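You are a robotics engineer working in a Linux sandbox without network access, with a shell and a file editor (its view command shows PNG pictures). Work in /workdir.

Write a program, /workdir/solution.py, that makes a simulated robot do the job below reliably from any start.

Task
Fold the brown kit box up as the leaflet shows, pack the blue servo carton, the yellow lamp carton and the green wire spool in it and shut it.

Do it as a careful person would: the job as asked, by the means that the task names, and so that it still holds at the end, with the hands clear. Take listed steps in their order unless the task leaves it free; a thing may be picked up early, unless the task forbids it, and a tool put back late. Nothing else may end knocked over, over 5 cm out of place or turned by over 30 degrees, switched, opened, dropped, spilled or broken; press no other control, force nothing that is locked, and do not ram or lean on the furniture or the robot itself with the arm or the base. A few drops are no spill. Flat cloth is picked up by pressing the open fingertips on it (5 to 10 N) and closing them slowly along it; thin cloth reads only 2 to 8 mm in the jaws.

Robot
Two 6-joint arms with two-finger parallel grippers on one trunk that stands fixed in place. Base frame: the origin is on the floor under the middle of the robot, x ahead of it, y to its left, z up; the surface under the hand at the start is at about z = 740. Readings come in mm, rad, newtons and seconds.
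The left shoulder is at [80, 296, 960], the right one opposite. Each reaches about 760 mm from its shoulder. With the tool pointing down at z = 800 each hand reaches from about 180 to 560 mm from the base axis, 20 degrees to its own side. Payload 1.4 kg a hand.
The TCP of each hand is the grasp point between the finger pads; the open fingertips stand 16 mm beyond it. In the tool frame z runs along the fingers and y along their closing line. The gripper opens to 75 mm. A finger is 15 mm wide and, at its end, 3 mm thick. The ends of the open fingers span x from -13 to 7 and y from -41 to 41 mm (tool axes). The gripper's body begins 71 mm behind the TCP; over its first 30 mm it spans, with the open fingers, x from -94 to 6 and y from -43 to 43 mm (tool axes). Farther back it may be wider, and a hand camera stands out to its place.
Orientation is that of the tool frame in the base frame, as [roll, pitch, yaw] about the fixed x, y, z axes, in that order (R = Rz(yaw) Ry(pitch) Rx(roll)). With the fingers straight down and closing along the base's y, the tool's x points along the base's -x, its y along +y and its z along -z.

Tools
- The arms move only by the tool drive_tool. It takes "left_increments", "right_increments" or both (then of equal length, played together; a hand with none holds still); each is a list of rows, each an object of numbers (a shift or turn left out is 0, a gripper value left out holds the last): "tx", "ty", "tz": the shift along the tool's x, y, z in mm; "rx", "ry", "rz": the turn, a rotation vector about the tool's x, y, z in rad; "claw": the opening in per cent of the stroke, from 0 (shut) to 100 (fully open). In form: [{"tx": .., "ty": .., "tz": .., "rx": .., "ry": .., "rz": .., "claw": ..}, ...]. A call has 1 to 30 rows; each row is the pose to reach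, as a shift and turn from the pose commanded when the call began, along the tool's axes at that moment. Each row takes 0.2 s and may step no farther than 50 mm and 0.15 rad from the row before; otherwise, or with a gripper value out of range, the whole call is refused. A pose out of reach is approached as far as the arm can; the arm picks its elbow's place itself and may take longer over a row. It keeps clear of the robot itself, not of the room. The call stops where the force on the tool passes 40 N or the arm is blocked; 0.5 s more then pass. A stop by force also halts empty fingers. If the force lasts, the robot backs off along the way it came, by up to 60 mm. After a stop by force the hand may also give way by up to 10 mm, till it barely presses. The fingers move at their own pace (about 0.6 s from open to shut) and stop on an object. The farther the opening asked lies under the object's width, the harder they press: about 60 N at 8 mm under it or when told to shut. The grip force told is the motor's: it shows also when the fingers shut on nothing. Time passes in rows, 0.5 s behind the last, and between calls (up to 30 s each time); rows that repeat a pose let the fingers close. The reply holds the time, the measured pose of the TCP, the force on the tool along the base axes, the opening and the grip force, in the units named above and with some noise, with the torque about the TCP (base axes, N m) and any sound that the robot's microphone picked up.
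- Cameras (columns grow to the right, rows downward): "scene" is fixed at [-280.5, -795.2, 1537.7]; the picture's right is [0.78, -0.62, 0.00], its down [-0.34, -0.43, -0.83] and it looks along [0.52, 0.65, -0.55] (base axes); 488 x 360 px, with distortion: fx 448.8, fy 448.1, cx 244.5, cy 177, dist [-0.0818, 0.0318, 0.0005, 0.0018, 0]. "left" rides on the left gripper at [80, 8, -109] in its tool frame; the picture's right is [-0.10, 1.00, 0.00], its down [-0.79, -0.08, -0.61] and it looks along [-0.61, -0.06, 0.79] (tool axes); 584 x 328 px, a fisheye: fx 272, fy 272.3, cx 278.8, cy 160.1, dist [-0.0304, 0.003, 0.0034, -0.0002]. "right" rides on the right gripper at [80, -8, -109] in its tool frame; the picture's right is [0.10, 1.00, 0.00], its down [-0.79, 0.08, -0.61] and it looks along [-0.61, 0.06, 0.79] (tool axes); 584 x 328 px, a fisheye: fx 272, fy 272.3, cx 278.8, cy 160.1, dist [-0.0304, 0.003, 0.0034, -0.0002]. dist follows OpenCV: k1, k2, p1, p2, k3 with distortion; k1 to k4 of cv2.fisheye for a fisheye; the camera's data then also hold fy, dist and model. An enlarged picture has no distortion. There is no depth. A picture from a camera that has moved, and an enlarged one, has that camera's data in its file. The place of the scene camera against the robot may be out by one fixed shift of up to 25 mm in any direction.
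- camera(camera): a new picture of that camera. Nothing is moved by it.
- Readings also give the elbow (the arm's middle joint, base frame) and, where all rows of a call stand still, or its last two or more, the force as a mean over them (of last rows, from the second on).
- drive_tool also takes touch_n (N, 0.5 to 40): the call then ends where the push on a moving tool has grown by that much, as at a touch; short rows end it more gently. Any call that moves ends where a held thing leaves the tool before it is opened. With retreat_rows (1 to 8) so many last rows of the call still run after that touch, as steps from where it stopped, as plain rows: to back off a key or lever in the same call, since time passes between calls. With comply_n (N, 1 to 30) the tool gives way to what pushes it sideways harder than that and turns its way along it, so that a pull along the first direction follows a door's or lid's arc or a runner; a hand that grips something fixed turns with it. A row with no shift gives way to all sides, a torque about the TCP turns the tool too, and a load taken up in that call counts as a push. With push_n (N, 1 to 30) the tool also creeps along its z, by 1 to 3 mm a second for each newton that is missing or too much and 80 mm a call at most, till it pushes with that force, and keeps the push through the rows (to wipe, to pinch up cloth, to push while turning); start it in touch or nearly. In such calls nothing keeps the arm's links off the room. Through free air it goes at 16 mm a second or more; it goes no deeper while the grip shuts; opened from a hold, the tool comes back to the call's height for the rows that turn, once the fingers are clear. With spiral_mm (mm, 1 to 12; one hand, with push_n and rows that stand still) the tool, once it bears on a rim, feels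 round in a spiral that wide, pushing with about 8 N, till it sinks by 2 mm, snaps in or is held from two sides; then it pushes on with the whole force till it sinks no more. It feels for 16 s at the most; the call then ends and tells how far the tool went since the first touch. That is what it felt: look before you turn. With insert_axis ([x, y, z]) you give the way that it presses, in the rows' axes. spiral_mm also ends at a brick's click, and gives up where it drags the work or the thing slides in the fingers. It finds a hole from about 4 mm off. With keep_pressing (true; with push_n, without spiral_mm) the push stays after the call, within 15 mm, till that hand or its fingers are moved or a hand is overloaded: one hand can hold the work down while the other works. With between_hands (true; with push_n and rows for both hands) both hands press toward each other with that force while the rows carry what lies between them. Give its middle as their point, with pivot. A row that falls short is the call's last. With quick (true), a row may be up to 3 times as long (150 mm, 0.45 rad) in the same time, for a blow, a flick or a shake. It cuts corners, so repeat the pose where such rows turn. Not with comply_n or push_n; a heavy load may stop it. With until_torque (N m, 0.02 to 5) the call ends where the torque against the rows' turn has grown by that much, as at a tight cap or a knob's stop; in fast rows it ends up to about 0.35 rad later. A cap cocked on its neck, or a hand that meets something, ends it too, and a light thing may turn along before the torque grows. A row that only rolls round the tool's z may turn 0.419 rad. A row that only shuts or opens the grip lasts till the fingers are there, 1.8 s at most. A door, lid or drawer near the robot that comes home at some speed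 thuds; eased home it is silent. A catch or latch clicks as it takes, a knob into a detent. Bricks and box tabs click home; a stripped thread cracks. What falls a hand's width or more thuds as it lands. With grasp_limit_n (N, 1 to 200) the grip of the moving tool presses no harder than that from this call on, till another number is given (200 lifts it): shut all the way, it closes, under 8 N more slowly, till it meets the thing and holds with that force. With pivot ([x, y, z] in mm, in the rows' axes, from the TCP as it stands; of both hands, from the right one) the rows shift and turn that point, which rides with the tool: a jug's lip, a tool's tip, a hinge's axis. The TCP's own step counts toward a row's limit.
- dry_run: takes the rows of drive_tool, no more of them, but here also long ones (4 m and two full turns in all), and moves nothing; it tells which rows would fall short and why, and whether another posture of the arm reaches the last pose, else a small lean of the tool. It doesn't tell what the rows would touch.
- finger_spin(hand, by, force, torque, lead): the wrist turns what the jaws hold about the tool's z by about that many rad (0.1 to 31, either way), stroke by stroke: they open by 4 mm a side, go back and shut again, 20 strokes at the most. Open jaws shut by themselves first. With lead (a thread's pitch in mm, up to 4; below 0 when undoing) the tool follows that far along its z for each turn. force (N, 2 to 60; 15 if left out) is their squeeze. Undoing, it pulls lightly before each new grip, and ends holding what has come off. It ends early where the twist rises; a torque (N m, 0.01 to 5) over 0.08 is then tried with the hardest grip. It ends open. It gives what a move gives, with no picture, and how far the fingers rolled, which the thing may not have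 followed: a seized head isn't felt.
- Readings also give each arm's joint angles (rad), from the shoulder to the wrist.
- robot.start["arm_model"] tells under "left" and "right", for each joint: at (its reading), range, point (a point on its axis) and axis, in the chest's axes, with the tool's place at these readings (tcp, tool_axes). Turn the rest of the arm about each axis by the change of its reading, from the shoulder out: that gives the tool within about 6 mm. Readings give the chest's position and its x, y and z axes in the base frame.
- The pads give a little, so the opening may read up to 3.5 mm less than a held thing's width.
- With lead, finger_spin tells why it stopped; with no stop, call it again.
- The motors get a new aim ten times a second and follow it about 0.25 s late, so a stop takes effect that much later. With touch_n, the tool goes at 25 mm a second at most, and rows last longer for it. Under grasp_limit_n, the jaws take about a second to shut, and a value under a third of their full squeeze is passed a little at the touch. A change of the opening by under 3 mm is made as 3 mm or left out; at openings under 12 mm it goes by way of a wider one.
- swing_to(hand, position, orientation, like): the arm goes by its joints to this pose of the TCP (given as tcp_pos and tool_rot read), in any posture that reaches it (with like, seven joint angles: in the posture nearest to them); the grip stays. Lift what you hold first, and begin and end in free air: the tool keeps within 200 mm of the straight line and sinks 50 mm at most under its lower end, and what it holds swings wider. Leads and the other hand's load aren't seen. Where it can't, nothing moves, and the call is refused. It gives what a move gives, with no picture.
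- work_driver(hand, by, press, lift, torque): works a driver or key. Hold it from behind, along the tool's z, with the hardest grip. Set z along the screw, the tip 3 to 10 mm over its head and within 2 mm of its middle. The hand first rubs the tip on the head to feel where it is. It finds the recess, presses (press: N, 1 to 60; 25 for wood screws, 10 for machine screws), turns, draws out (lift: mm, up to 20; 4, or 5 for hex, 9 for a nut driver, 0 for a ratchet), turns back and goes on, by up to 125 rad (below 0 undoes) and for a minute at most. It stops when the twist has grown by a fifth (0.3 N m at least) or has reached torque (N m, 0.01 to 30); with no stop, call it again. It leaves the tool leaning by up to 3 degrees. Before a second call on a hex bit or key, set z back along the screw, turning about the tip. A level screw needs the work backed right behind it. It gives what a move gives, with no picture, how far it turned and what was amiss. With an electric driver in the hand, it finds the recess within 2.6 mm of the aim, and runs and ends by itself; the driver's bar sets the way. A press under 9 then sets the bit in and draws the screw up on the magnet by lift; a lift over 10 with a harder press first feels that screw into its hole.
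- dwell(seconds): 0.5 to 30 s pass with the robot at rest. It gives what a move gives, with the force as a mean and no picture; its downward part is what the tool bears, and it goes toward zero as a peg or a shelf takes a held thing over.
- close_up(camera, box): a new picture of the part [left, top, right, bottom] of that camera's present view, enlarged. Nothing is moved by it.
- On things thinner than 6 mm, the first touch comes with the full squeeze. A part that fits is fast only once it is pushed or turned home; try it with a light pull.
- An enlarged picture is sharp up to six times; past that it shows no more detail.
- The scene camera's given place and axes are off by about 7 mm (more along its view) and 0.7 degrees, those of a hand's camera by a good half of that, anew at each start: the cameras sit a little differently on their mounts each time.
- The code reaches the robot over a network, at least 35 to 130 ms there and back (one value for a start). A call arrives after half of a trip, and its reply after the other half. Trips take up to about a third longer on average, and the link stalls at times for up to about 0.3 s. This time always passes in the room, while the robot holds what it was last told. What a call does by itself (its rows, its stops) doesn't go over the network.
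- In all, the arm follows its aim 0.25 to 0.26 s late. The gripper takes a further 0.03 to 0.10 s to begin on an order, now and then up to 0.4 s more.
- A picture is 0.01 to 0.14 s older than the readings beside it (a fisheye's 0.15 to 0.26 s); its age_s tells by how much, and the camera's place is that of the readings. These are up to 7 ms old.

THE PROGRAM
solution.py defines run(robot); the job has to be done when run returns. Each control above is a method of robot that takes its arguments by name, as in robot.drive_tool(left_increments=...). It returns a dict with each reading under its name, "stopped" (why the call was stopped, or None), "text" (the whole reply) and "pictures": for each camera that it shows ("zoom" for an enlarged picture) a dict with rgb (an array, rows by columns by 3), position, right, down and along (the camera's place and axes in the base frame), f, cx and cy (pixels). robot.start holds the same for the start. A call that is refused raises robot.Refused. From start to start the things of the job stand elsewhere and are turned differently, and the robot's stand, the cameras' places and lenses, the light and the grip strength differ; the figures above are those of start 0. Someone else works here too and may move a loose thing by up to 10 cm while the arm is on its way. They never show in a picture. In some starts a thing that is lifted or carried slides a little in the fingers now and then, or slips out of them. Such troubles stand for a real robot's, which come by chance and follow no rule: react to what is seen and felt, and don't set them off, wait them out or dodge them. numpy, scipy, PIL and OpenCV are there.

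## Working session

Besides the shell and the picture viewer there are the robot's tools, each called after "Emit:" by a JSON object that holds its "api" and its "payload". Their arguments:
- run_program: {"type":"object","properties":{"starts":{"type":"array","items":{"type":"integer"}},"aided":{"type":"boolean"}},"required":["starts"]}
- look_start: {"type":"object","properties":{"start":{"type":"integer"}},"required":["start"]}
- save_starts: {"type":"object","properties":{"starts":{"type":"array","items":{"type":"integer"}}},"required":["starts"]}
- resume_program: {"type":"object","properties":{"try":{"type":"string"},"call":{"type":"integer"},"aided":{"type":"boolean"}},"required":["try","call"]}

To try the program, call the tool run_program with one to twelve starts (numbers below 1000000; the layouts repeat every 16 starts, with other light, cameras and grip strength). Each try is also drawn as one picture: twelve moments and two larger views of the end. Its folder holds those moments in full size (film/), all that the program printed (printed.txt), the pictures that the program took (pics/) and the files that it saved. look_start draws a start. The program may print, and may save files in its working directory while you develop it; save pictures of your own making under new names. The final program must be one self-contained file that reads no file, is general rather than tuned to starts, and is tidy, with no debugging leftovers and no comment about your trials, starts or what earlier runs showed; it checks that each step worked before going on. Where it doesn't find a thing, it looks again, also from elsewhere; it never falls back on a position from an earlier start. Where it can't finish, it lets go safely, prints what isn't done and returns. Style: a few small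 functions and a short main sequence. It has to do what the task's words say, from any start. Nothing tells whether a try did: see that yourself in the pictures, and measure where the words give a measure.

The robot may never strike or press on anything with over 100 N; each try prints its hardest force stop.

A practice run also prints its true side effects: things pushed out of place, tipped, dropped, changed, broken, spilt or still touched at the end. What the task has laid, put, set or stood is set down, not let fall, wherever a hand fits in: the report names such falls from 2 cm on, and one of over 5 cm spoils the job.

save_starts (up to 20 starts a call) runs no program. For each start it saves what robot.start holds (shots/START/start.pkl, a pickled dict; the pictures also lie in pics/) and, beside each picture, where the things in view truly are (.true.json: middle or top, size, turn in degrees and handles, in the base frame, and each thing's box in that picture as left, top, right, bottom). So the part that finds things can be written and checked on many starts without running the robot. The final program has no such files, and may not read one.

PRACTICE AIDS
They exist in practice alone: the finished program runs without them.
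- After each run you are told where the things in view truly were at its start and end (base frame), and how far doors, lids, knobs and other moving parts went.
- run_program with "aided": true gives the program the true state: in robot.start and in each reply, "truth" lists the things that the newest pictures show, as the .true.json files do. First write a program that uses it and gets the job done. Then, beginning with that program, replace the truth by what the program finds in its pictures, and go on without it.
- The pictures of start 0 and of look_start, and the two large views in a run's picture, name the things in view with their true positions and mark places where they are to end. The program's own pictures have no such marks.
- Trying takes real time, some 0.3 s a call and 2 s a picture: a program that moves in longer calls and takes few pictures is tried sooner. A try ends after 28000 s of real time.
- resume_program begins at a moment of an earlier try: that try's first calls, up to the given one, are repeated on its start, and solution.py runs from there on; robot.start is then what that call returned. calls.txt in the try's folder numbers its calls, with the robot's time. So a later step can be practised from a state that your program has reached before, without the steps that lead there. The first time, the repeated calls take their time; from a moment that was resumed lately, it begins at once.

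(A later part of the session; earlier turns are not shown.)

```bash
cd /workdir/dev; cat p5_survey.py p8_pack.py
```

```text
# ---------------------------------------------------------------- surveying the table

# Points on the leaflet's sheet, across and up from the middle of its foot: its brown drawings, and paper between them.
LEAFLET_LEAN = frame(rotation=rot(X, 62))
DRAWINGS = [(u, v, 0) for u in (-150, -50, 51, 152) for v in (222, 140)] + [(u, 52, 0) for u in (-150, -24, 128)]
PAPER = [(u, v, 0) for u in (-150, -100, -50, 0, 50, 100, 150) for v in (182, 97)] + [(u, 52, 0) for u in (-91, 45, 75, 185)] + [
    (u, v, 0) for u in (-201, 201) for v in (30, 170, 250)] + [(u, 270, 0) for u in (60, 110, 160)]
ITEMS = {"blue servo carton": (60, 42, 22), "yellow lamp carton": (70, 36, 20), "green wire spool": (46, 46, 22)}
CELLS = np.stack([*np.mgrid[100:900:8, -720:720:8], np.full((100, 180), TABLE_Z)], -1)
MIDDLE = level(450, 0, 0, TABLE_Z)


def seek(rig, name, find, views):
    """What a function finds in the views; where it finds nothing, the hands look where it last was, then all over the table."""
    for attempt, hand in enumerate(rig.hands * 7):
        found = find(views)
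        if found is not None:
            return found
        if name in rig.things and attempt < 4:
            poses, _ = viewpoints(hand, rig.things[name].pose[None, :3, 3], 230, 380, 30)
        else:
            poses, _ = viewpoints(hand, apply(MIDDLE, rig.random.uniform((-150, -350, 0), (200, 350, 0), (1, 3))), 330, 520, 40)
        poses = poses[(poses[:, 2, 3] > 1030) | ("leaflet" in rig.things)]
        if len(poses):
            hand.travel(poses[(poses @ hand.mount)[:20, 2, 2].argmin()], 75)
            views.append(hand.view())
    raise Trouble(f"the {name} is nowhere to be seen")


def find_leaflet(rig, views, around, spread):
    points, weights = apply(LEAFLET_LEAN, DRAWINGS + PAPER), np.r_[[1.0] * len(DRAWINGS), [-len(DRAWINGS) / len(PAPER)] * len(PAPER)]
    pose = seek(rig, "leaflet", lambda views: locate(rig, views, points, weights, around, spread), views)
    rig.things["leaflet"] = Block(pose @ LEAFLET_LEAN, (-213, 0, -100), (213, 300, 3))
    return pose


def coloured_rims(name):
    """Points round the lower and upper rim of an item's coloured part, in a frame under its middle."""
    length, width, height = ITEMS[name]
    rim = 0.83 * rot(Z, np.arange(0, 360, 15)) @ X if "spool" in name else np.c_[(*grid((-1, 1), (-1, 1)), [0] * 4)]
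    return np.vstack([rim * (length / 2, width / 2, 0) + z * Z for z in (1, height)])


def whole_patch(view, colour, point):
    """The pixels of a colour round a point; None if they are few, or cut off by an arm or the picture's rim."""
    _, labels = cv2.connectedComponents(cv2.dilate(view.colours[colour].astype(np.uint8), np.ones((5, 5), np.uint8)))
    near = view.read(labels, point + np.c_[(*grid(*[np.arange(-36, 37, 3)] * 2), np.zeros(625))])
    patch = np.isin(labels, np.flatnonzero(np.bincount(near, near > 0) > 20))
    if (patch & view.colours[colour]).sum() < 60 or not view.clear[patch].all():
        return None
    return np.argwhere(patch & view.colours[colour])[:, ::-1]


def find_item(rig, name, views):
    """An item's pose, from how far its patch of colour reaches in all directions; None where the views do not show it."""
    colour, rims, cells = name.split()[0], coloured_rims(name), CELLS + 12 * Z
    votes = sum(view.read(view.colours[colour], cells) for view in views) / (sum(view.shows(cells) for view in views) + 0.2 * len(views))
    ways, votes = (rot(Z, np.arange(0, 360, 15)) @ X)[:, :2].T, cv2.blur(votes, (7, 7))
    for _ in range(3):
        spot = cells.reshape(-1, 3)[votes.argmax()]
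        votes[norm(cells - spot, axis=-1) < 90] = 0
        patches = [(norm(view.camera[:3, 3] - spot) / view.picture["f"], view, (patch @ ways).max(0))
                   for view in views for patch in [whole_patch(view, colour, spot)] if patch is not None]

        def misfit(poses):
            return np.mean([size * abs((view.pixels(apply(poses, rims)) @ ways).max(-2) - reach).mean(-1)
                            for size, view, reach in sorted(patches, key=lambda patch: patch[0])[:2]], 0)

        if patches:
            pose = search(rig, lambda poses: -misfit(poses), level(*spot[:2], 0, TABLE_Z + CARD / 2), (30, 30, 90), 1000)
            print('item', name, len(patches), where(pose), misfit(pose).round(1))
            if misfit(pose) < 4.5:
                return pose
    return None


def note_item(rig, name, pose):
    length, width, height = ITEMS[name]
    rig.things[name] = Block(pose, (-length / 2, -width / 2, 0), (length / 2, width / 2, height))


def table_edge(rig, views):
    """A frame on the table's near edge, with x across the table, from where the views show the dark floor."""
    cells = CELLS[::2, 30:-30:2].reshape(-1, 3)
    votes = np.sign(sum(view.read(2.0 * np.any(list(view.colours.values()), 0) - 1, cells) for view in views))
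    return search(rig, lambda poses: (apply(inv(poses), cells)[..., 0] > 0) @ votes, level(250, 0, 0, TABLE_Z), (350, 0, 80), 600)


def far_apart(hand, count):
    """Poses with a good view of the blank, in postures that differ as much as they can."""
    box = hand.rig.box
    poses, q = viewpoints(hand, apply(box.pose, surface(box, 40)), 220, 340, 55)
    told = np.array([np.linalg.slogdet(information(hand.sight(pose), box)[-6:, -6:] + np.eye(6) / 100)[1] for pose in poses[:200]])
    good = np.argsort(-told)[:max(count, len(told) // 3)]
    chosen = list(good[:1])
    while len(chosen) < min(count, len(good)):
        chosen.append(good[norm(q[good, None] - q[chosen], axis=-1).min(1).argmax()])
    return poses[sorted(chosen, key=lambda n: q[n, 5])]


def shoot_blank(hand):
    """Views of the blank from several postures, each with the arm's reading; the camera's mount is fitted on the way."""
    shots, share = [], 0
    hand.other.park()
    for pose in far_apart(hand, 7):
        hand.travel(pose, 75)
        shots.append((hand, hand.reading(), hand.view()))
        log_view(hand, shots[-1][2], None)
        if share < 0.74:
            fingers = hand.rig.robot.close_up(camera=hand.side, box=[170, 90, 380, 300])["pictures"]["zoom"]
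            hand.mount, share = max((hand.mount, share), fit_mount(fingers, hand.mount, hand.opening()), key=lambda fit: fit[1])
    return shots


def fit_blank(view, pose, loose):
    """Fit the flat blank near a pose, and the camera, to a view; None if that fails."""
    fit = None if pose is None else fit_box(view, Box(pose), np.r_[loose[:3], [0.01] * len(CREASES), loose[3:]])
    return fit if fit and fit.beats(70, 2) else None


def adjust(rig, sightings):
    """Fit the arms' errors and the blank's pose to the cameras' poses as seen from the blank; gives each view's misfit."""
    def residual(x):
        for hand, own in zip(rig.hands, x[4:].reshape(2, 9)):
            hand.chain.correct(np.radians(own[:6]), own[6:], x[3])
        blank, errors = rig.box.pose @ level(*x[:3]), []
        for hand, reading, fit in sightings:
            off = log6(inv(fit.camera) @ fit.box.pose @ inv(blank) @ hand.pose(reading) @ hand.mount)
            doubt = np.linalg.cholesky(fit.covariance[-6:, -6:] + np.diag(np.square(CAMERA_DOUBT)))
            errors.append(np.linalg.solve(doubt, np.r_[off[:3], np.degrees(off[3:])]))
        return np.ravel(errors)

    spread = np.r_[60, 60, 20, 1, [0.3, 0.3, 0.3, 3, 3, 3, 3, 3, 3] * 2]
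    x = 0 * spread
    for scale in (15, 5, 2.5):
        x = robust_fit(residual, x, spread, scale, 3, 1)[0]
    misfits = norm(residual(x * spread).reshape(-1, 6), axis=1)
    rig.box = rig.box.at(rig.box.pose @ level(*(x * spread)[:3]))
    print('adjust', len(sightings), where(rig.box.pose), (x * spread)[3:], misfits)
    return misfits


def learn_offsets(rig, shots):
    """Calibrate both arms from their shots; True if enough of these then agree."""
    for slack in (1, 0.4):
        sightings = []
        for hand, reading, view in shots:
            view.camera = hand.pose(reading) @ hand.mount
            pose = locate_box(rig, [view], rig.box, (120, 120, 30)) if slack == 1 else rig.box.pose
            fit = fit_blank(view, pose, np.r_[0.01, 0.01, 0.01, slack * np.array([25, 25, 25, 5, 5, 5])])
            sightings += [(hand, reading, fit)] * bool(fit)
        misfits = adjust(rig, sightings) if sightings else []
    agreeing = [hand for (hand, *_), misfit in zip(sightings, misfits) if misfit < 6]
    return all(agreeing.count(hand) >= 5 for hand in rig.hands)


def calibrate(rig):
    """Learn the readings' errors from views of the flat blank; gives these views."""
    for _ in range(3):
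        shots = [shot for hand in rig.hands for shot in shoot_blank(hand)]
        agreed = learn_offsets(rig, shots)
        for hand in rig.hands:
            hand.goal = hand.pose()
        if agreed:
            return [view for *_, view in shots]
    raise Trouble("the hands cannot be calibrated")


def survey(rig):
    """Find the blank and the leaflet, calibrate the arms, and find the table's edge and the items."""
    picture = rig.robot.start["pictures"]["scene"]
    scene = View(picture, camera_pose(picture), np.vstack([hand.balls() for hand in rig.hands]), table_grey(picture["rgb"]))
    views = [scene, *(hand.view() for hand in rig.hands)]
    rig.box = Box(seek(rig, "box", lambda views: locate_box(rig, views, Box(MIDDLE), (300, 400, 180)), views))
    fit = fit_blank(scene, locate_box(rig, [scene], rig.box, (120, 120, 30)), (20, 20, 2, 12, 12, 12, 0.7, 0.7, 0.7))
    if fit:
        rig.box, scene.camera = fit.box, fit.camera
    leaflet = find_leaflet(rig, [scene], MIDDLE @ level(100, 0, 0), (450, 650, 180))
    print('first', leaflet[:2, 3], yaw_of(leaflet).round(), rig.box.pose[:2, 3], yaw_of(rig.box.pose).round())
    views = calibrate(rig)
    leaflet = find_leaflet(rig, views, leaflet, (130, 130, 20))
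    print('leaflet', leaflet[:2, 3], yaw_of(leaflet).round())
    for name in ITEMS:
        note_item(rig, name, seek(rig, name, lambda views: find_item(rig, name, views), views))
    rig.edge = table_edge(rig, views)


# ---------------------------------------------------------------- the items

SLOTS = {"blue servo carton": (-42, 40, 0), "yellow lamp carton": (38, 38, 0), "green wire spool": (0, -26, 0)}


def footprint(name):
    length, width, _ = ITEMS[name]
    return coloured_rims(name) * (1 / 0.83 if "spool" in name else 1, 1 / 0.83 if "spool" in name else 1, 1)


def leeway(rig, name, poses):
    """How far an item at these poses keeps from the box's walls and from where its wings and its flap come down."""
    x, y, _ = np.moveaxis(apply(inv(rig.box.pose) @ poses, footprint(name)), -1, 0)
    return np.minimum(83 - abs(x), np.minimum(y + 66, 77 - y)).min(-1)


def packed(rig, name):
    return name in ITEMS and leeway(rig, name, rig.things[name].pose) > 0


def look_for(hand, name):
    """Find an item from where the hand is, or else from elsewhere; True if the hand could stay."""
    rig, views = hand.rig, [hand.view()]
    log_view(hand, views[0], None)
    note_item(rig, name, seek(rig, name, lambda views: find_item(rig, name, views[-1:]), views))
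    return len(views) == 1


def grasps(rig, name):
    """Tool poses in an item's frame as the open jaws come to it and once they have squared it up, the turn that it makes, and the cost."""
    carton = "carton" in name
    skew, tilt, lean = rig.random.uniform(-1, 1, (3, 6000)) * [[32 if carton else 180], [46], [14 if carton else 6]]
    middle = frame(np.outer(10 + abs(tilt) / 15 + abs(lean) / 3, Z))
    square = frame(rotation=rot(Y, tilt) @ rot(Z, rig.random.choice((0, 180), len(tilt))) @ DOWN) @ frame((1, 0, -10))
    return middle @ frame(rotation=rot(Z, skew) @ rot(X, lean)) @ square, middle @ square, skew, abs(tilt) / 60 + abs(lean) / 25 + carton * abs(skew) / 40


def best_transfer(hand, name, spots, judge):
    """The merit, the grasp and the poses along the table by which a hand best takes an item to one of the spots."""
    rig, start, width = hand.rig, hand.rig.things[name].pose, ITEMS[name][1]
    taken, held, skew, cost = grasps(rig, name)
    picks = [Stage(rig.box, frame(height * Z) @ start @ taken, min(width + 26, 72)) for height in (70, 0)]
    found, ease = hand.shortlist(picks, [name, "table", "base"], cost)
    if not len(found):
        return -np.inf, hand, None, None
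    k = rig.random.integers(len(found), size=len(spots))
    n, turn = found[k], rig.random.uniform(-150, 150, len(spots))
    first = np.c_[np.tile(start[:2, 3], (len(n), 1)), yaw_of(start) + skew[n]]
    way = level(*np.moveaxis(np.linspace(first, np.c_[spots, first[:, 2] + turn], 7), -1, 0), start[2, 3])
    others = [block for other, block in rig.things.items() if other in ITEMS and other != name]
    crowded = (12 - distances(others, apply(way[-1], footprint(name))).min((-1, -2))).clip(0)
    cost = judge(way[-1]) + cost[n] + 1 - ease[k] + abs(turn) / 500 + np.where(crowded < 7, crowded / 10, np.inf)
    n, way, cost = n[cost < np.inf], way[:, cost < np.inf], cost[cost < np.inf]
    stages = [Stage(rig.box, frame(62 * Z) @ poses @ held[n], width) for poses in way] + [Stage(rig.box, way[-1] @ held[n], width + 14)]
    found, ease = hand.shortlist(stages, [name, "table", "base"], cost)
    return (ease[0] - cost[found[0]], hand, taken[n[found[0]]], way[:, found[0]] @ held[n[found[0]]]) if len(found) else (-np.inf, hand, None, None)


def transfer(rig, name, spots, judge):
    """Pick an item up, carry it low and set it down at one of the spots; the judge gives their cost. False if no hand can."""
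    merit, hand, grasp, way = max((best_transfer(hand, name, spots, judge) for hand in rig.hands), key=lambda option: option[0])
    print('TRANSFER', name, round(merit, 2), hand.side, grasp is not None and (grasp[:3, 2].round(2).tolist(), where(way[-1])))
    if grasp is None:
        return False
    planned, width = rig.things[name].pose, ITEMS[name][1]
    hand.other.park()
    hand.travel(frame(70 * Z) @ planned @ grasp, 75)
    stayed, seen = look_for(hand, name), rig.things[name].pose
    shift, turn = (seen - planned)[:3, 3], ((yaw_of(seen) - yaw_of(planned) + 90) % 180 - 90) * ("carton" in name)
    if not stayed or norm(shift) > 15 or abs(turn) > 12:
        return True
    grasp = frame(shift) @ planned @ level(0, 0, turn) @ grasp
    hand.drive(hand.plan(frame(40 * Z) @ grasp, min(width + 26, 72)) + hand.plan(grasp, step=10))
    hand.drive(linger(hand.plan(grasp, 0), 7), 20)
    trace(hand, f'grasped {TRUE.get(name)}')
    lifts = np.where(minimum_filter1d(hand.clearance(frame(28 * Z) @ way, width, rig.box, [name, "table"]), 3) > 40, 28, 62)
    if abs(hand.opening() - width) > 7 or not hand.move(frame(lifts[0] * Z) @ grasp, *frame(np.outer(lifts, Z)) @ way, grip=20):
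        hand.let_go()
        look_for(hand, name)
        return True
    hand.drive(hand.plan(frame(12 * Z) @ way[-1]) + linger(hand.plan(way[-1], step=5), 1), 20)
    trace(hand, f'set {TRUE.get(name)}')
    note_item(rig, name, level(*way[-1, :2, 3], yaw_of(way[-1] @ inv(way[0]) @ planned), planned[2, 3]))
    hand.drive(linger(hand.plan(way[-1], width + 14), 2) + hand.plan(frame(75 * Z) @ way[-1]) + hand.plan(hand.goal, 75))
    look_for(hand, name)
    return True


def set_on_table(rig, name, cost_of):
    """Set an item down on a free spot of the table."""
    def judge(poses):
        points = poses[:, :3, 3]
        blocks = [block for other, block in {**rig.things, **rig.box.blocks()}.items() if other not in (name, "table")]
        free = np.minimum(distances(blocks, points + 10 * Z).min(-1), rig.inland(points) + 15)
        return np.where(free > 65, cost_of(points[:, :2]) + (100 - free).clip(0) / 100, np.inf)

    if not transfer(rig, name, rig.random.uniform((220, -450), (650, 450), (6000, 2)), judge):
        raise Trouble(f"the {name} is out of reach")


def put_aside(rig, name, station):
    set_on_table(rig, name, lambda spots: (380 - np.minimum(norm(spots - station[:2], axis=1), norm(spots - rig.box.pose[:2, 3], axis=1))).clip(0) / 100)


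def pack(rig, name):
    """Put an item into its corner of the box; one that lies badly for that is first fetched to the hand in front of the box."""
    def judge(poses):
        room, later = leeway(rig, name, poses), [slot for other, slot in slots.items() if other != name and not packed(rig, other)]
        spare = distances([Block(pose, *rig.things[name][1:]) for pose in poses], np.array([*later, 1e4 * X]))
        return np.where(room > 6, (12 - room).clip(0) / 15 + (46 - spare).clip(0).sum(0) / 8, np.inf)

    slots = {item: apply(rig.box.pose, slot) for item, slot in SLOTS.items()}
    packer = min((hand.chain.base for hand in rig.hands), key=lambda base: base @ rig.box.pose[:2, 1])
    if not transfer(rig, name, slots[name][:2] + rig.random.normal(0, 17, (6000, 2)), judge):
        set_on_table(rig, name, lambda spots: abs(norm(spots - packer, axis=1) - 380) / 100)
```

```bash
cd /workdir/dev; cat p1_geom.py p2_cam.py
```

```text
from copy import copy
from functools import cached_property
from typing import Callable, NamedTuple

import cv2
import numpy as np
from numpy.linalg import inv, norm
from scipy.ndimage import map_coordinates, minimum_filter1d
from scipy.spatial.transform import Rotation

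TABLE_Z = 740.0
X, Y, Z = np.eye(3)
CROSS = np.swapaxes(np.cross(np.eye(3)[:, None], np.eye(3)), 1, 2)


# ---------------------------------------------------------------- rigid frames

def frame(position=(0, 0, 0), rotation=np.eye(3)):
    """One pose, or an array of poses."""
    T = np.zeros(np.broadcast_shapes(np.shape(position)[:-1], np.shape(rotation)[:-2]) + (4, 4))
    T[..., :3, :3], T[..., :3, 3], T[..., 3, 3] = rotation, position, 1
    return T


def rot(axis, degrees):
    angle = np.radians(degrees)[..., None, None]
    K = (CROSS @ unit(axis)[..., None, :, None])[..., 0]
    return np.eye(3) + np.sin(angle) * K + (1 - np.cos(angle)) * K @ K


def unit(v):
    return np.asarray(v, float) / (norm(v, axis=-1, keepdims=True) + 1e-12)


def dot(a, b):
    return (a * b).sum(-1)


def exp6(v):
    return frame(v[:3], Rotation.from_rotvec(v[3:6]).as_matrix())


def log6(T):
    return np.r_[T[:3, 3], Rotation.from_matrix(T[:3, :3]).as_rotvec()]


def apply(T, points):
    """One point or an array of them, carried by one pose or by each of many."""
    shift = T[..., :3, 3] if T.ndim == 2 or np.ndim(points) == 1 else T[..., None, :3, 3]
    return np.asarray(points, float) @ np.swapaxes(T[..., :3, :3], -1, -2) + shift


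def grid(*values):
    """All combinations, as one array for each list of values."""
    return [a.ravel() for a in np.meshgrid(*values, indexing="ij")]


def level(x, y, yaw, z=0.0):
    """Poses that are shifted and turned about the vertical."""
    return frame(np.stack(np.broadcast_arrays(x, y, z), -1), rot(Z, yaw))


def yaw_of(T):
    return np.degrees(np.arctan2(T[..., 1, 0], T[..., 0, 0]))


class Block(NamedTuple):
    """A cuboid: its frame, and two opposite corners in it."""
    pose: np.ndarray
    low: tuple
    high: tuple


def distances(blocks, points):
    """From points (..., 3) to each of the blocks."""
    poses, low, high = map(np.array, zip(*blocks))
    T = inv(poses)
    local = (points @ T[:, :3, :3].reshape(-1, 3).T).reshape(*points.shape[:-1], len(T), 3) + T[:, :3, 3]
    outside = local - np.clip(local, low, high)
    return np.sqrt(np.einsum("...k,...k", outside, outside))


# ---------------------------------------------------------------- kinematics

class Chain:
    """Forward and inverse kinematics of one arm, from the robot's own arm model."""

    JOINTS = [0, 1, 3, 4, 5, 6]
    FINGER_BALLS, UPPER_BALLS = 10, 3
    MASSES = (0.0, 1.5, 1.0, 0.5, 0.4, 0.7)

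    def __init__(self, start, side):
        model = start["arm_model"][side]
        chest = frame(start["chest position"], np.transpose(start["chest axes"]))
        self.at = np.array(model["at"])[self.JOINTS]
        self.low, self.high = np.array(model["range"])[self.JOINTS].T
        self.points = apply(chest, model["point"])[self.JOINTS]
        self.axes = unit(model["axis"])[self.JOINTS] @ chest[:3, :3].T
        self.tool = chest @ frame(model["tcp"], Rotation.from_matrix(np.transpose(model["tool_axes"])).as_matrix())
        self.sign, self.offsets, self.stand = np.sign(self.axes[0, 2]), np.zeros(6), np.eye(4)
        tool, p, _ = self.joints(np.array([0, 0, 0, 0, np.pi / 2, 0]))
        self.base = p[0, :2]
        self.shoulder = np.array([p[1, 0] - p[0, 0], p[1, 2]])
        self.upper, self.lower, self.link = norm(p[2] - p[1]), norm(p[3] - p[2]), p[4, 2] - p[3, 2]
        self.bend = np.arctan2(p[3, 0] - p[2, 0], p[3, 2] - p[2, 2])
        self.wrist = apply(inv(tool), p[3] + self.link * Z)

    def correct(self, offsets, shift, lean):
        """Give the joints offsets and the stand a lean, such that the tool lies by this shift from where it read at the start."""
        self.offsets, self.stand = offsets, np.eye(4)
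        self.stand = frame(self.tool[:3, 3] + shift, rot(Y, lean)) @ frame(-self.pose(self.at)[:3, 3])

    def joints(self, q):
        """Tool pose, and a point on each joint's axis with the axis' direction, for joint angles (..., 6)."""
        turns = rot(self.axes, np.degrees(q + self.offsets - self.at))
        T = frame(self.points - (turns @ self.points[..., None])[..., 0], turns)
        for k in range(6):
            T[..., k, :, :] = (T[..., k - 1, :, :] if k else self.stand) @ T[..., k, :, :]
        points, axes = ((T[..., :3, :3] @ v[..., None])[..., 0] for v in (self.points, self.axes))
        return T[..., 5, :, :] @ self.tool, points + T[..., :3, 3], axes

    def pose(self, q):
        return self.joints(q)[0]

    def sweep(self, start, end):
        """Tool poses from one set of joint angles to another, a row apart."""
        rate = [self.jacobian(start + k * (end - start)) @ (end - start) for k in (0, 0.5, 1)]
        count = int(max(max(norm(v[:3]) / 35, norm(v[3:]) / 0.112) for v in rate)) + 1
        return self.pose(np.linspace(start, end, count + 1)[1:])

    def jacobian(self, q):
        T, points, axes = self.joints(q)
        return np.c_[np.cross(axes, T[:3, 3] - points), axes].T

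    def gravity(self, q):
        """Rough torque of the links' weight on each joint, in N m."""
        T, points, axes = self.joints(q)
        ends = np.vstack([points[1:], apply(T, (-44, 0, -60))])
        moments = np.cross((points + ends)[None] / 2 - points[:, None], -Z) * np.array(self.MASSES)[:, None]
        return 0.0098 * np.triu(np.einsum("jmk,jk->jm", moments, axes)).sum(1)

    def solve(self, T):
        """Joint angles for tool poses (..., 4, 4) and the room left to the nearest limit, in rad."""
        T = inv(self.stand) @ T
        w = apply(T, self.wrist)
        heading = np.arctan2(w[..., 1] - self.base[1], w[..., 0] - self.base[0])
        c, s = np.cos(heading), np.sin(heading)
        x, z = (np.stack([c * T[..., 0, k] + s * T[..., 1, k], c * T[..., 1, k] - s * T[..., 0, k], T[..., 2, k]], -1)
                for k in (0, 2))
        pitch = np.arctan2(z[..., 0], z[..., 2]) % (2 * np.pi)
        x0 = np.stack([np.cos(pitch), 0 * pitch, -np.sin(pitch)], -1)
        roll = np.arctan2((x * np.cross(z, x0)).sum(-1), (x * x0).sum(-1))
        r = norm(w[..., :2] - self.base, axis=-1) - self.shoulder[0] - self.link * np.sin(pitch)
        h = w[..., 2] - self.shoulder[1] - self.link * np.cos(pitch)
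        cosine = (r * r + h * h - self.upper ** 2 - self.lower ** 2) / (2 * self.upper * self.lower)
        knee = np.arccos(np.clip(cosine, -1, 1))
        lift = np.arctan2(r, h) - np.arctan2(self.lower * np.sin(knee), self.upper + self.lower * np.cos(knee))
        elbow = knee - self.bend
        q = np.stack([self.sign * heading, lift, elbow, pitch - lift - elbow,
                      np.pi / 2 - self.sign * np.arcsin(np.clip(z[..., 1], -1, 1)), self.sign * roll], -1) - self.offsets
        room = np.minimum(q - self.low, self.high - q).min(-1)
        return q, np.minimum(room, np.where(cosine < 1, (knee - 0.25) / 2, 0.875 - cosine))

    def balls(self, T, opening):
        """Balls (x, y, z, radius) that cover the hand, the wrist and the forearm at tool poses (..., 4, 4)."""
        half = opening / 2
        finger = np.array([(-1, half + 1.5, 11, 6), (-6, half + 3, -3, 11), (-8, half + 6, -25, 15), (-20, half + 4, -13, 9), (-28, half + 7, -33, 13)])
        body = [*[(x, y, -57, 17) for x in (-9, -33, -57, -80) for y in (-half - 14, half + 14)],
                *[(x, y, -78, 20) for x in (-12, -44, -79) for y in (-30, 30)], (-80, 0, -102, 18),
                *[(-44, 0, z, 32) for z in (-105, -140, -175)],
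                *[(x, 0, -124, 13) for x in (5, 30, 55)], (90, -8 * self.sign, -122, 36)]
        hand = np.vstack([finger, finger * (1, -1, 1, 1), body])
        q = self.solve(T)[0] + self.offsets
        heading, lift, pitch = self.sign * q[..., :1], q[..., 1:2], q[..., 1:4].sum(-1, keepdims=True)
        out = np.cos(heading) * X + np.sin(heading) * Y
        link, across = np.sin(pitch) * out + np.cos(pitch) * Z, np.sin(pitch) * Z - np.cos(pitch) * out
        wrist = apply(inv(self.stand), apply(T, self.wrist))
        knuckle = wrist - self.link * link
        shoulder = np.r_[self.base, self.shoulder[1]] + self.shoulder[0] * out
        elbow = shoulder + self.upper * (np.sin(lift) * out + np.cos(lift) * Z)
        arm = [wrist + 70 * across, knuckle + 25 * link + 55 * across, *np.linspace(knuckle, elbow, 6), *np.linspace(elbow, shoulder, 6)[1:4]]
        centres = np.concatenate([apply(T, hand[:, :3]), apply(self.stand, np.stack(arm, -2))], -2)
        radii = np.r_[hand[:, 3], 42, 35, [47] * 9]
        return np.concatenate([centres, np.broadcast_to(radii[:, None], centres.shape[:-1] + (1,))], -1)


def gap(a, b):
    """Least distance between two sets of balls."""
    p, q = a[..., :3], np.swapaxes(b[..., :3], -1, -2)
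    squares = (p * p).sum(-1, keepdims=True) + (q * q).sum(-2, keepdims=True) - 2 * p @ q
    return (np.sqrt(abs(squares)) - a[..., :, None, 3] - b[..., None, :, 3]).min((-1, -2))


# ---------------------------------------------------------------- pictures

def camera_pose(picture):
    axes = np.transpose([picture["right"], picture["down"], picture["along"]])
    return frame(picture["position"], Rotation.from_matrix(axes).as_matrix())


def project(picture, points):
    """Pixels of points given in the camera's frame."""
    x, y, z = np.moveaxis(points, -1, 0)
    model, k = picture.get("model"), picture.get("dist")
    if model == "fisheye":
        r = np.hypot(x, y) + 1e-9
        t = np.arctan2(r, z)
        scale = np.where(t < 1.5, t * np.polyval([*k[::-1], 1], t * t), 50.0) / r
        a, b = x * scale, y * scale
    else:
        a, b = x / np.maximum(z, 1e-3), y / np.maximum(z, 1e-3)
        if model == "radial":
            r2 = np.minimum(a * a + b * b, 1.0)
            g = 1 + r2 * (k[0] + r2 * (k[1] + r2 * k[4]))
            a, b = (a * g + 2 * k[2] * a * b + k[3] * (r2 + 2 * a * a),
                    b * g + k[2] * (r2 + 2 * b * b) + 2 * k[3] * a * b)
    return np.stack([picture["f"] * a + picture["cx"], picture.get("fy", picture["f"]) * b + picture["cy"]], -1)


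def sample(image, pixels):
    return map_coordinates(image, [pixels[..., 1], pixels[..., 0]], order=1, mode="nearest")


def inside_picture(picture, pixels, margin=2):
    height, width = picture["rgb"].shape[:2]
    return ((pixels >= margin) & (pixels <= (width - 1 - margin, height - 1 - margin))).all(-1)


def edge_normals(picture, points, along, outward):
    """Pixels of edge points (camera's frame) and the edges' outward normals in the picture."""
    pixels = project(picture, points)
    tangent = unit(project(picture, points + 0.3 * along) - pixels)
    normal = tangent[:, ::-1] * (-1, 1)
    side = ((project(picture, points + 0.3 * outward) - pixels) * normal).sum(1)
    return pixels, normal * np.where(side < 0, -1, 1)[:, None]


def steepest_fall(image, pixels, normal, reach):
    """Where the image falls most steeply along each normal, and by how much."""
    steps = np.arange(-reach - 1.5, reach + 1.51, 0.5)
    line = pixels[:, None] + steps[:, None] * normal[:, None]
    across = normal[:, None, ::-1] * (-1, 1)
    profile = sum(sample(image, line + k * across) for k in (-1, 0, 1)) / 3
    fall = profile[:, :-4] - profile[:, 4:]
    best = np.argmax(fall[:, 1:-1], 1) + 1
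    a, b, c = (fall[np.arange(len(best)), best + k] for k in (-1, 0, 1))
    shift = steps[best + 2] + 0.5 * np.clip(0.5 * (a - c) / np.minimum(a - 2 * b + c, -1e-6), -1, 1)
    return pixels + shift[:, None] * normal, b


def robust_fit(residual, x, spread, scale, rounds=4, noise=None):
    """Gauss-Newton with outliers weighed down; x is counted in units of its spread, with a prior at zero."""
    for _ in range(rounds):
        r = residual(x * spread)
        J = np.transpose([(residual((x + 0.01 * e) * spread) - r) / 0.01 for e in np.eye(len(x))])
        w = 1 / ((noise or scale) * (1 + (r / scale) ** 2)) ** 2
        H = J.T @ (w[:, None] * J) + np.eye(len(x))
        x = x - np.linalg.solve(H, J.T @ (w * r) + x)
    return x, H


# ---------------------------------------------------------------- the fingers in their own camera

TIP_Z, FINGER_EDGE_X = 16.0, 6.2
FINGER_SLOPE = ((-35, -25, -15, -5, 5, 14), (-45.0, -37.85, -31.35, -24.95, -18.2, -9.8))
FINGER_THICKNESS = ((-45, -32, -20, -9, -2, 5, 14), (20.3, 14.9, 9.8, 6.0, 4.9, 3.65, 2.05))


def finger_outline(opening):
    """Points of both fingers' silhouettes in the tool frame, with the directions along and out of them."""
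    half, rows = opening / 2 + 0.95, []
    for z in np.arange(13, -35, -1.5):
        x, next_x = np.interp([z, z - 1], *FINGER_SLOPE)
        rows.append([(x, half, z), (next_x - x, 0, -1), -Y])
    for z in np.arange(13, -45, -1.5):
        y, next_y = np.interp([z, z - 1], *FINGER_THICKNESS)
        rows.append([(FINGER_EDGE_X, half + y, z), (0, next_y - y, -1), Y])
    rows += [[(FINGER_EDGE_X - 0.4, half + y, TIP_Z - 0.4), Y, X + Z] for y in (1.0, 1.2, 1.4, 1.6)]
    return np.swapaxes(np.vstack([rows, np.array(rows) * (1, -1, 1)]), 0, 1)


def fit_mount(picture, mount, opening):
    """The hand camera's pose in the tool frame, from the fingers' outline; and the share of it that fits."""
    points, along, outward = finger_outline(opening)
    dark = -picture["rgb"].mean(-1)
    zoom = picture["f"] / 272
    spread, x = np.array([4, 4, 4, 0.006, 0.006, 0.006]), np.zeros(6)
    for reach in zoom * np.array([20, 13, 8, 5, 3, 2, 1.5]):
        T = inv(mount @ exp6(x * spread))
        pixels, normal = edge_normals(picture, apply(T, points), along @ T[:3, :3].T, outward @ T[:3, :3].T)
        edges, fall = steepest_fall(dark, pixels, normal, reach)
        seen = (fall > 8) & inside_picture(picture, edges)

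        def residual(v):
            return ((project(picture, apply(inv(mount @ exp6(v)), points)) - edges) * normal).sum(1)[seen]

        x, _ = robust_fit(residual, x, spread, max(0.4 * zoom, reach / 5))
    return mount @ exp6(x * spread), np.sum(abs(residual(x * spread)) < 0.6 * zoom) / len(points)
```

```bash
cd /workdir/dev; grep -n "keep = apply" -A2 p6_fold.py; cat sim.py; cat ed.py dv.sh call.sh
```

```text
241:    keep = apply(rig.box.frame(name, hold) @ around, finger_points(44))[..., 2].min(1) > TABLE_Z + 0.5
242-    hold, grips, around = hold[keep], grips[keep], around[keep]
243-
"""kinematic dry run of the whole job on a layout"""
from top import *
import time,traceback
LEAF[4]=level(429,-334,215,740); LEAF[13]=level(296,-399,213,740)
def setup(i):
    rig=world(i); rig.edge=LEAF[i]@level(0,-388,90) if i!=13 else level(237,0,312,740); rig.robot.r['text']='click'
    for h in rig.hands: h.mount=h.mount
    return rig
def observe(hand): hand.rig.doubt=dict.fromkeys(CREASES,1.); return Fit(0,0,0,np.array([100]),np.array([0]))
S.tell_apart=lambda h,*s:(setattr(h.rig,'box',h.rig.box.folded(s[0])),setattr(h.rig,'clicks',2),s[0])[2]
S.observe=observe; S.inspect=lambda h,*n:observe(h); S.look_for=lambda h,n:True; S.mark=lambda rig,tag:OUT.append(f'MARK {tag} t{rig.robot.t:.0f} cpu{time.process_time()-T0[0]:.0f}'); S.trace=lambda *a:None
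op=Hand.opening
def opening(h):
    w=op(h)
    if w<1 and hasattr(h,'goal'):
        for n in ITEMS:
            if n in h.rig.things and norm(h.rig.things[n].pose[:3,3]-h.goal[:3,3])<35: return ITEMS[n][1]
    return w
Hand.opening=opening
def review(h,a):
    a={k:min(v,31) if k in SIDES and h.rig.box.angles[k]<32 and v<45 else v for k,v in a.items()}
    if set(a)==set(SIDES): a={}
    h.rig.box=h.rig.box.folded(a|h.rig.locked)
S.review=review
OUT=[]; T0=[0]
S.print=lambda *a,**k:OUT.append(' '.join(map(str,a)))
def brief():
    s=''
    for l in OUT:
        w=l.split()
        if w[0] in('PRY','PUSH','TURN','ROLL','RAISE','TWIST','SHUT','SEAT','SQUEEZE'): s+=' '+w[0][:2]+''.join(x[0] for x in w[1:] if not x.isdigit())
        elif w[0]=='plan': s+=':'+('X' if w[2]=='-inf' else '%.1f%s'%(float(w[2]),w[3][0]))+('' if w[-1]=='None' else '>'+str([int(v) for v in eval(l.split('way ')[1])[-1]]).replace(' ',''))
        elif w[0]=='SLIDE': s+='~'
        elif w[0]=='TRANSFER': s+=f' T{w[1][0]}{w[4]}'
        elif w[0] in('TROUBLE','FAIL'): s+=' !'+l[:70]+'!'
        elif w[0]=='MARK' and w[1]=='end': s+=' '+l
    return s
if __name__=='__main__':
  for i in map(int,sys.argv[1:]):
    OUT.clear(); T0[0]=time.process_time(); rig=setup(i); ims=[]
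    try:
        for step in (fold_sides,fold_front,fold_lid,fill,shut): step(rig); ims.append(drig(rig,i))
    except Trouble as e: OUT.append(f'FAIL {e}')
    except Exception: traceback.print_exc()
    S.mark(rig,'end'); open(f'sim_{i}.txt','w').write('\n'.join(OUT)); print(i,brief(),flush=True); pickle.dump(ims+[drig(rig,i)],open(f'sim_{i}.pkl','wb'))
def sub(f,*pairs):
    s=open(f).read()
    for a,b in pairs:
        assert a in s,(f,a)
        s=s.replace(a,b)
    open(f,'w').write(s)
def cut(f,start,end,new=''):
    s=open(f).read(); i=s.index(start); j=s.index(end,i) if end else len(s)
    open(f,'w').write(s[:i]+new+s[j:])
#!/bin/sh
# dv.sh RUN START [from-pattern] : condensed dev log
f=$(ls -d /workdir/runs/$1_start$2)/dev.txt
sed -n "/${3:-MARK surveyed}/,/${4:-NEVER}/p" $f | sed -E 's/^ +//; s/\. \[[^]]*\] \[[^]]*\] lag(\[[^]]*\]) \[[^]]*\]/L/; s/\. \[[^]]*\] \[[^]]*\] lag(\[[^]]*\]) \[[^]]*\]/L\1/; s/ +/ /g; s/-0\.?([] ])/0\1/g; s/\[ /[/g; s/ \]/]/g; s/ way None//; s/\| true/T/' | awk '{ if ($0 ~ /^(L\[|\. |along|hold|work)/) printf " ;%s",$0; else printf "\n%s",$0 }' | cut -c1-420
#!/bin/sh
# call.sh RUN_startK : call numbers of the marks
d=/workdir/runs/$1; grep MARK $d/dev.txt | while read a tag t r; do echo -n "$tag=$(awk -v t=$t '($2-t)^2<0.03{print $1}' $d/calls.txt | head -1)@$t "; done; echo
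```

```bash
cd /workdir/dev; cat an50.py; python3 an50.py 068_start2 068_start8 068_start0 068_start5 068_start1 068_start3 2>&1 | cut -c1-220 | head -150
```

```text
import re,sys,glob
def rolls(run):
    txt=open(f'/workdir/runs/{run}/dev.txt').read()
    for m in re.finditer(r'^ROLL\n(.*?)(?=^(?:SEAT|TROUBLE|PUSH|ROLL|MARK|PRY))(.*)',txt,re.S|re.M): pass
    parts=txt.split('\nROLL\n')[1:]
    for p in parts:
        L=[];work='';end=''
        for l in p.split('\n'):
            if l.startswith(('SEAT','TROUBLE','PUSH','MARK','PRY')): end=l; break
            if l.startswith('  work'): work=l
            if 'lag[' in l: L.append(l)
        yield work,L,end
def vec(s): return [float(x) for x in s.split()]
if __name__=='__main__':
  for run in sys.argv[1:]:
    for work,L,end in rolls(run):
        if not L: continue
        print(run,work[7:75],end[:30]); s=''; prev=None; rows=[]
        for l in L:
            f,e,lag,_=re.findall(r'\[([^\]]*)\]',l)[:4]; f=vec(f); e=vec(e); lag=vec(lag)
            g=lambda k,d='':(re.search(r'\b'+k+r'(-?\d+)',l) or [0,d])[1]
            t=f"{g('fw','0')}/{g('wt','~')}/{g('iw','0')}e{g('rfe')},{g('lfe')}({lag[1]:.0f},{lag[2]:.0f})"
            if prev==tuple(f): rows[-1]=t
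            else: rows.append(t)
            prev=tuple(f)
        print('    ',' '.join(rows[3:]))
068_start2 left [[1.0, 0.05, -0.05], [-0.07, 0.67, -0.74], [-4.87, -206.69, 27. PUSH right front ear
     56/46/8e,82(-1,-5) 70/51/9e,86(-0,-1) 82/49/10e,88(-4,-0) 91/46/9e,96(-6,0) 91/52/9e100,98(-2,1) 91/54/11e100,98(-2,1) 90/50/8e,96(7,0) 91/62/12e103,99(7,-9) 91/69/21e102,99(13,-23) 91/82/19e102,99(3,-31) 91/92/19e9
068_start2 left [[0.96, 0.18, -0.2], [-0.28, 0.64, -0.71], [-1.36, -207.13, 27. MARK pried 1138.5 (412,-89,157
     0/~/0e,89(2,4) 61/66/0e,89(4,6) 70/66/0e,89(0,6) 73/65/0e,89(-2,3) 82/63/0e,(-1,4) 83/63/23e,(-0,4) 77/66/23e,88(8,2) 88/62/29e,102(0,-7) 91/64/30e108,106(4,-22) 91/63/36e107,105(-5,-33) 91/66/36e104,104(-4,-36)
068_start2 left [[1.0, -0.0, -0.0], [-0.0, 0.67, -0.74], [-14.0, -206.44, 26.88 SEAT
     0/~/0e90,90(2,4) 62/65/0e90,90(2,6) 68/66/0e90,90(1,5) 72/64/0e90,90(-0,2) 81/62/0e90,90(-0,3) 80/72/0e90,90(1,6) 69/78/24e90,89(9,4) 81/81/27e102,101(2,-2) 84/80/31e103,102(1,-15) 91/49/81e102,102(-5,-22) 89/84/81e
068_start8 left [[1.0, 0.0, -0.0], [-0.0, 0.67, -0.74], [1.0, -206.44, 26.88]] SEAT
     33/64/22e,(0,-5) 33/74/22e,(11,-0) 34/79/20e,(18,4) 44/74/19e,(20,-0) 92/41/10e103,112(-8,-17) 92/41/10e104,112(-7,-17) 79/78/22e,(-3,7) 82/88/24e96,(-2,2) 83/87/28e97,(3,-14) 90/97/61e90,90(-3,9) 89/79/89e90,90(-2,
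068_start0 left [[1.0, 0.0, -0.0], [-0.0, 0.67, -0.74], [1.0, -206.44, 26.88]] SEAT
     39/66/17e,(-2,-6) 38/75/18e,(11,-1) 51/66/14e,(10,-7) 91/38/7e106,100(-12,-18) 92/38/7e120,108(-6,-17) 92/38/7e122,110(-6,-18) 78/85/18e101,100(-1,9) 80/90/18e104,102(-0,-1) 81/90/18e104,(6,-17) 85/58/62e104,(0,-28)
068_start5 left [[1.0, 0.0, -0.0], [-0.0, 0.67, -0.74], [-14.0, -206.44, 26.88] SEAT
     57/42/16e,(-3,-7) 64/50/19e,(-1,-4) 74/52/20e,(-3,-2) 80/49/18e,(-2,-2) 91/48/17e,97(-3,1) 91/54/19e,96(-2,4) 76/76/19e,94(8,5) 88/83/20e108,102(-1,-0) 88/84/20e107,102(5,-16) 89/82/25e106,102(-4,-26) 91/62/58e104,9
068_start1 left [[1.0, -0.0, -0.0], [-0.0, 0.67, -0.74], [1.0, -206.44, 26.88]] TROUBLE the card does not give
     56/50/8e,(0,-4) 70/56/9e,(-2,-3) 79/55/9e,(-3,-2) 86/54/9e,(-4,-2) 91/53/8e,96(-3,-1) 91/59/10e96,96(-2,1) 78/82/11e96,96(7,4) 88/90/11e108,107(-1,-2) 88/90/12e107,107(5,-19) 88/89/14e107,106(-3,-30) 88/87/17e106,10
068_start1 left [[1.0, -0.0, -0.0], [-0.0, 0.67, -0.74], [1.0, -206.44, 26.88]] SEAT
     51/56/13e,(4,2) 64/69/15e,(3,4) 74/68/16e,(1,5) 80/66/15e,(-3,3) 84/66/16e,(1,4) 85/70/17e91,(0,4) 78/77/18e,(7,3) 88/89/21e96,96(2,2) 91/98/34e93,93(1,3) 90/98/57e92,(1,-2) 89/85/78e,(1,-6)
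068_start3 left [[1.0, 0.05, -0.05], [-0.07, 0.67, -0.74], [-4.87, -206.69, 27. TROUBLE the card does not give
     38/72/10e,(0,-4) 38/95/10e,(4,7) 46/98/8e,(4,8) 67/87/6e,(1,6) 91/64/0e98,96(-4,2) 90/65/0e98,(-3,2) 78/82/0e,(5,2) 88/88/6e108,102(-2,-4) 91/89/8e111,104(1,-19) 91/87/12e110,104(-7,-31) 91/86/15e110,104(-8,-33)
```

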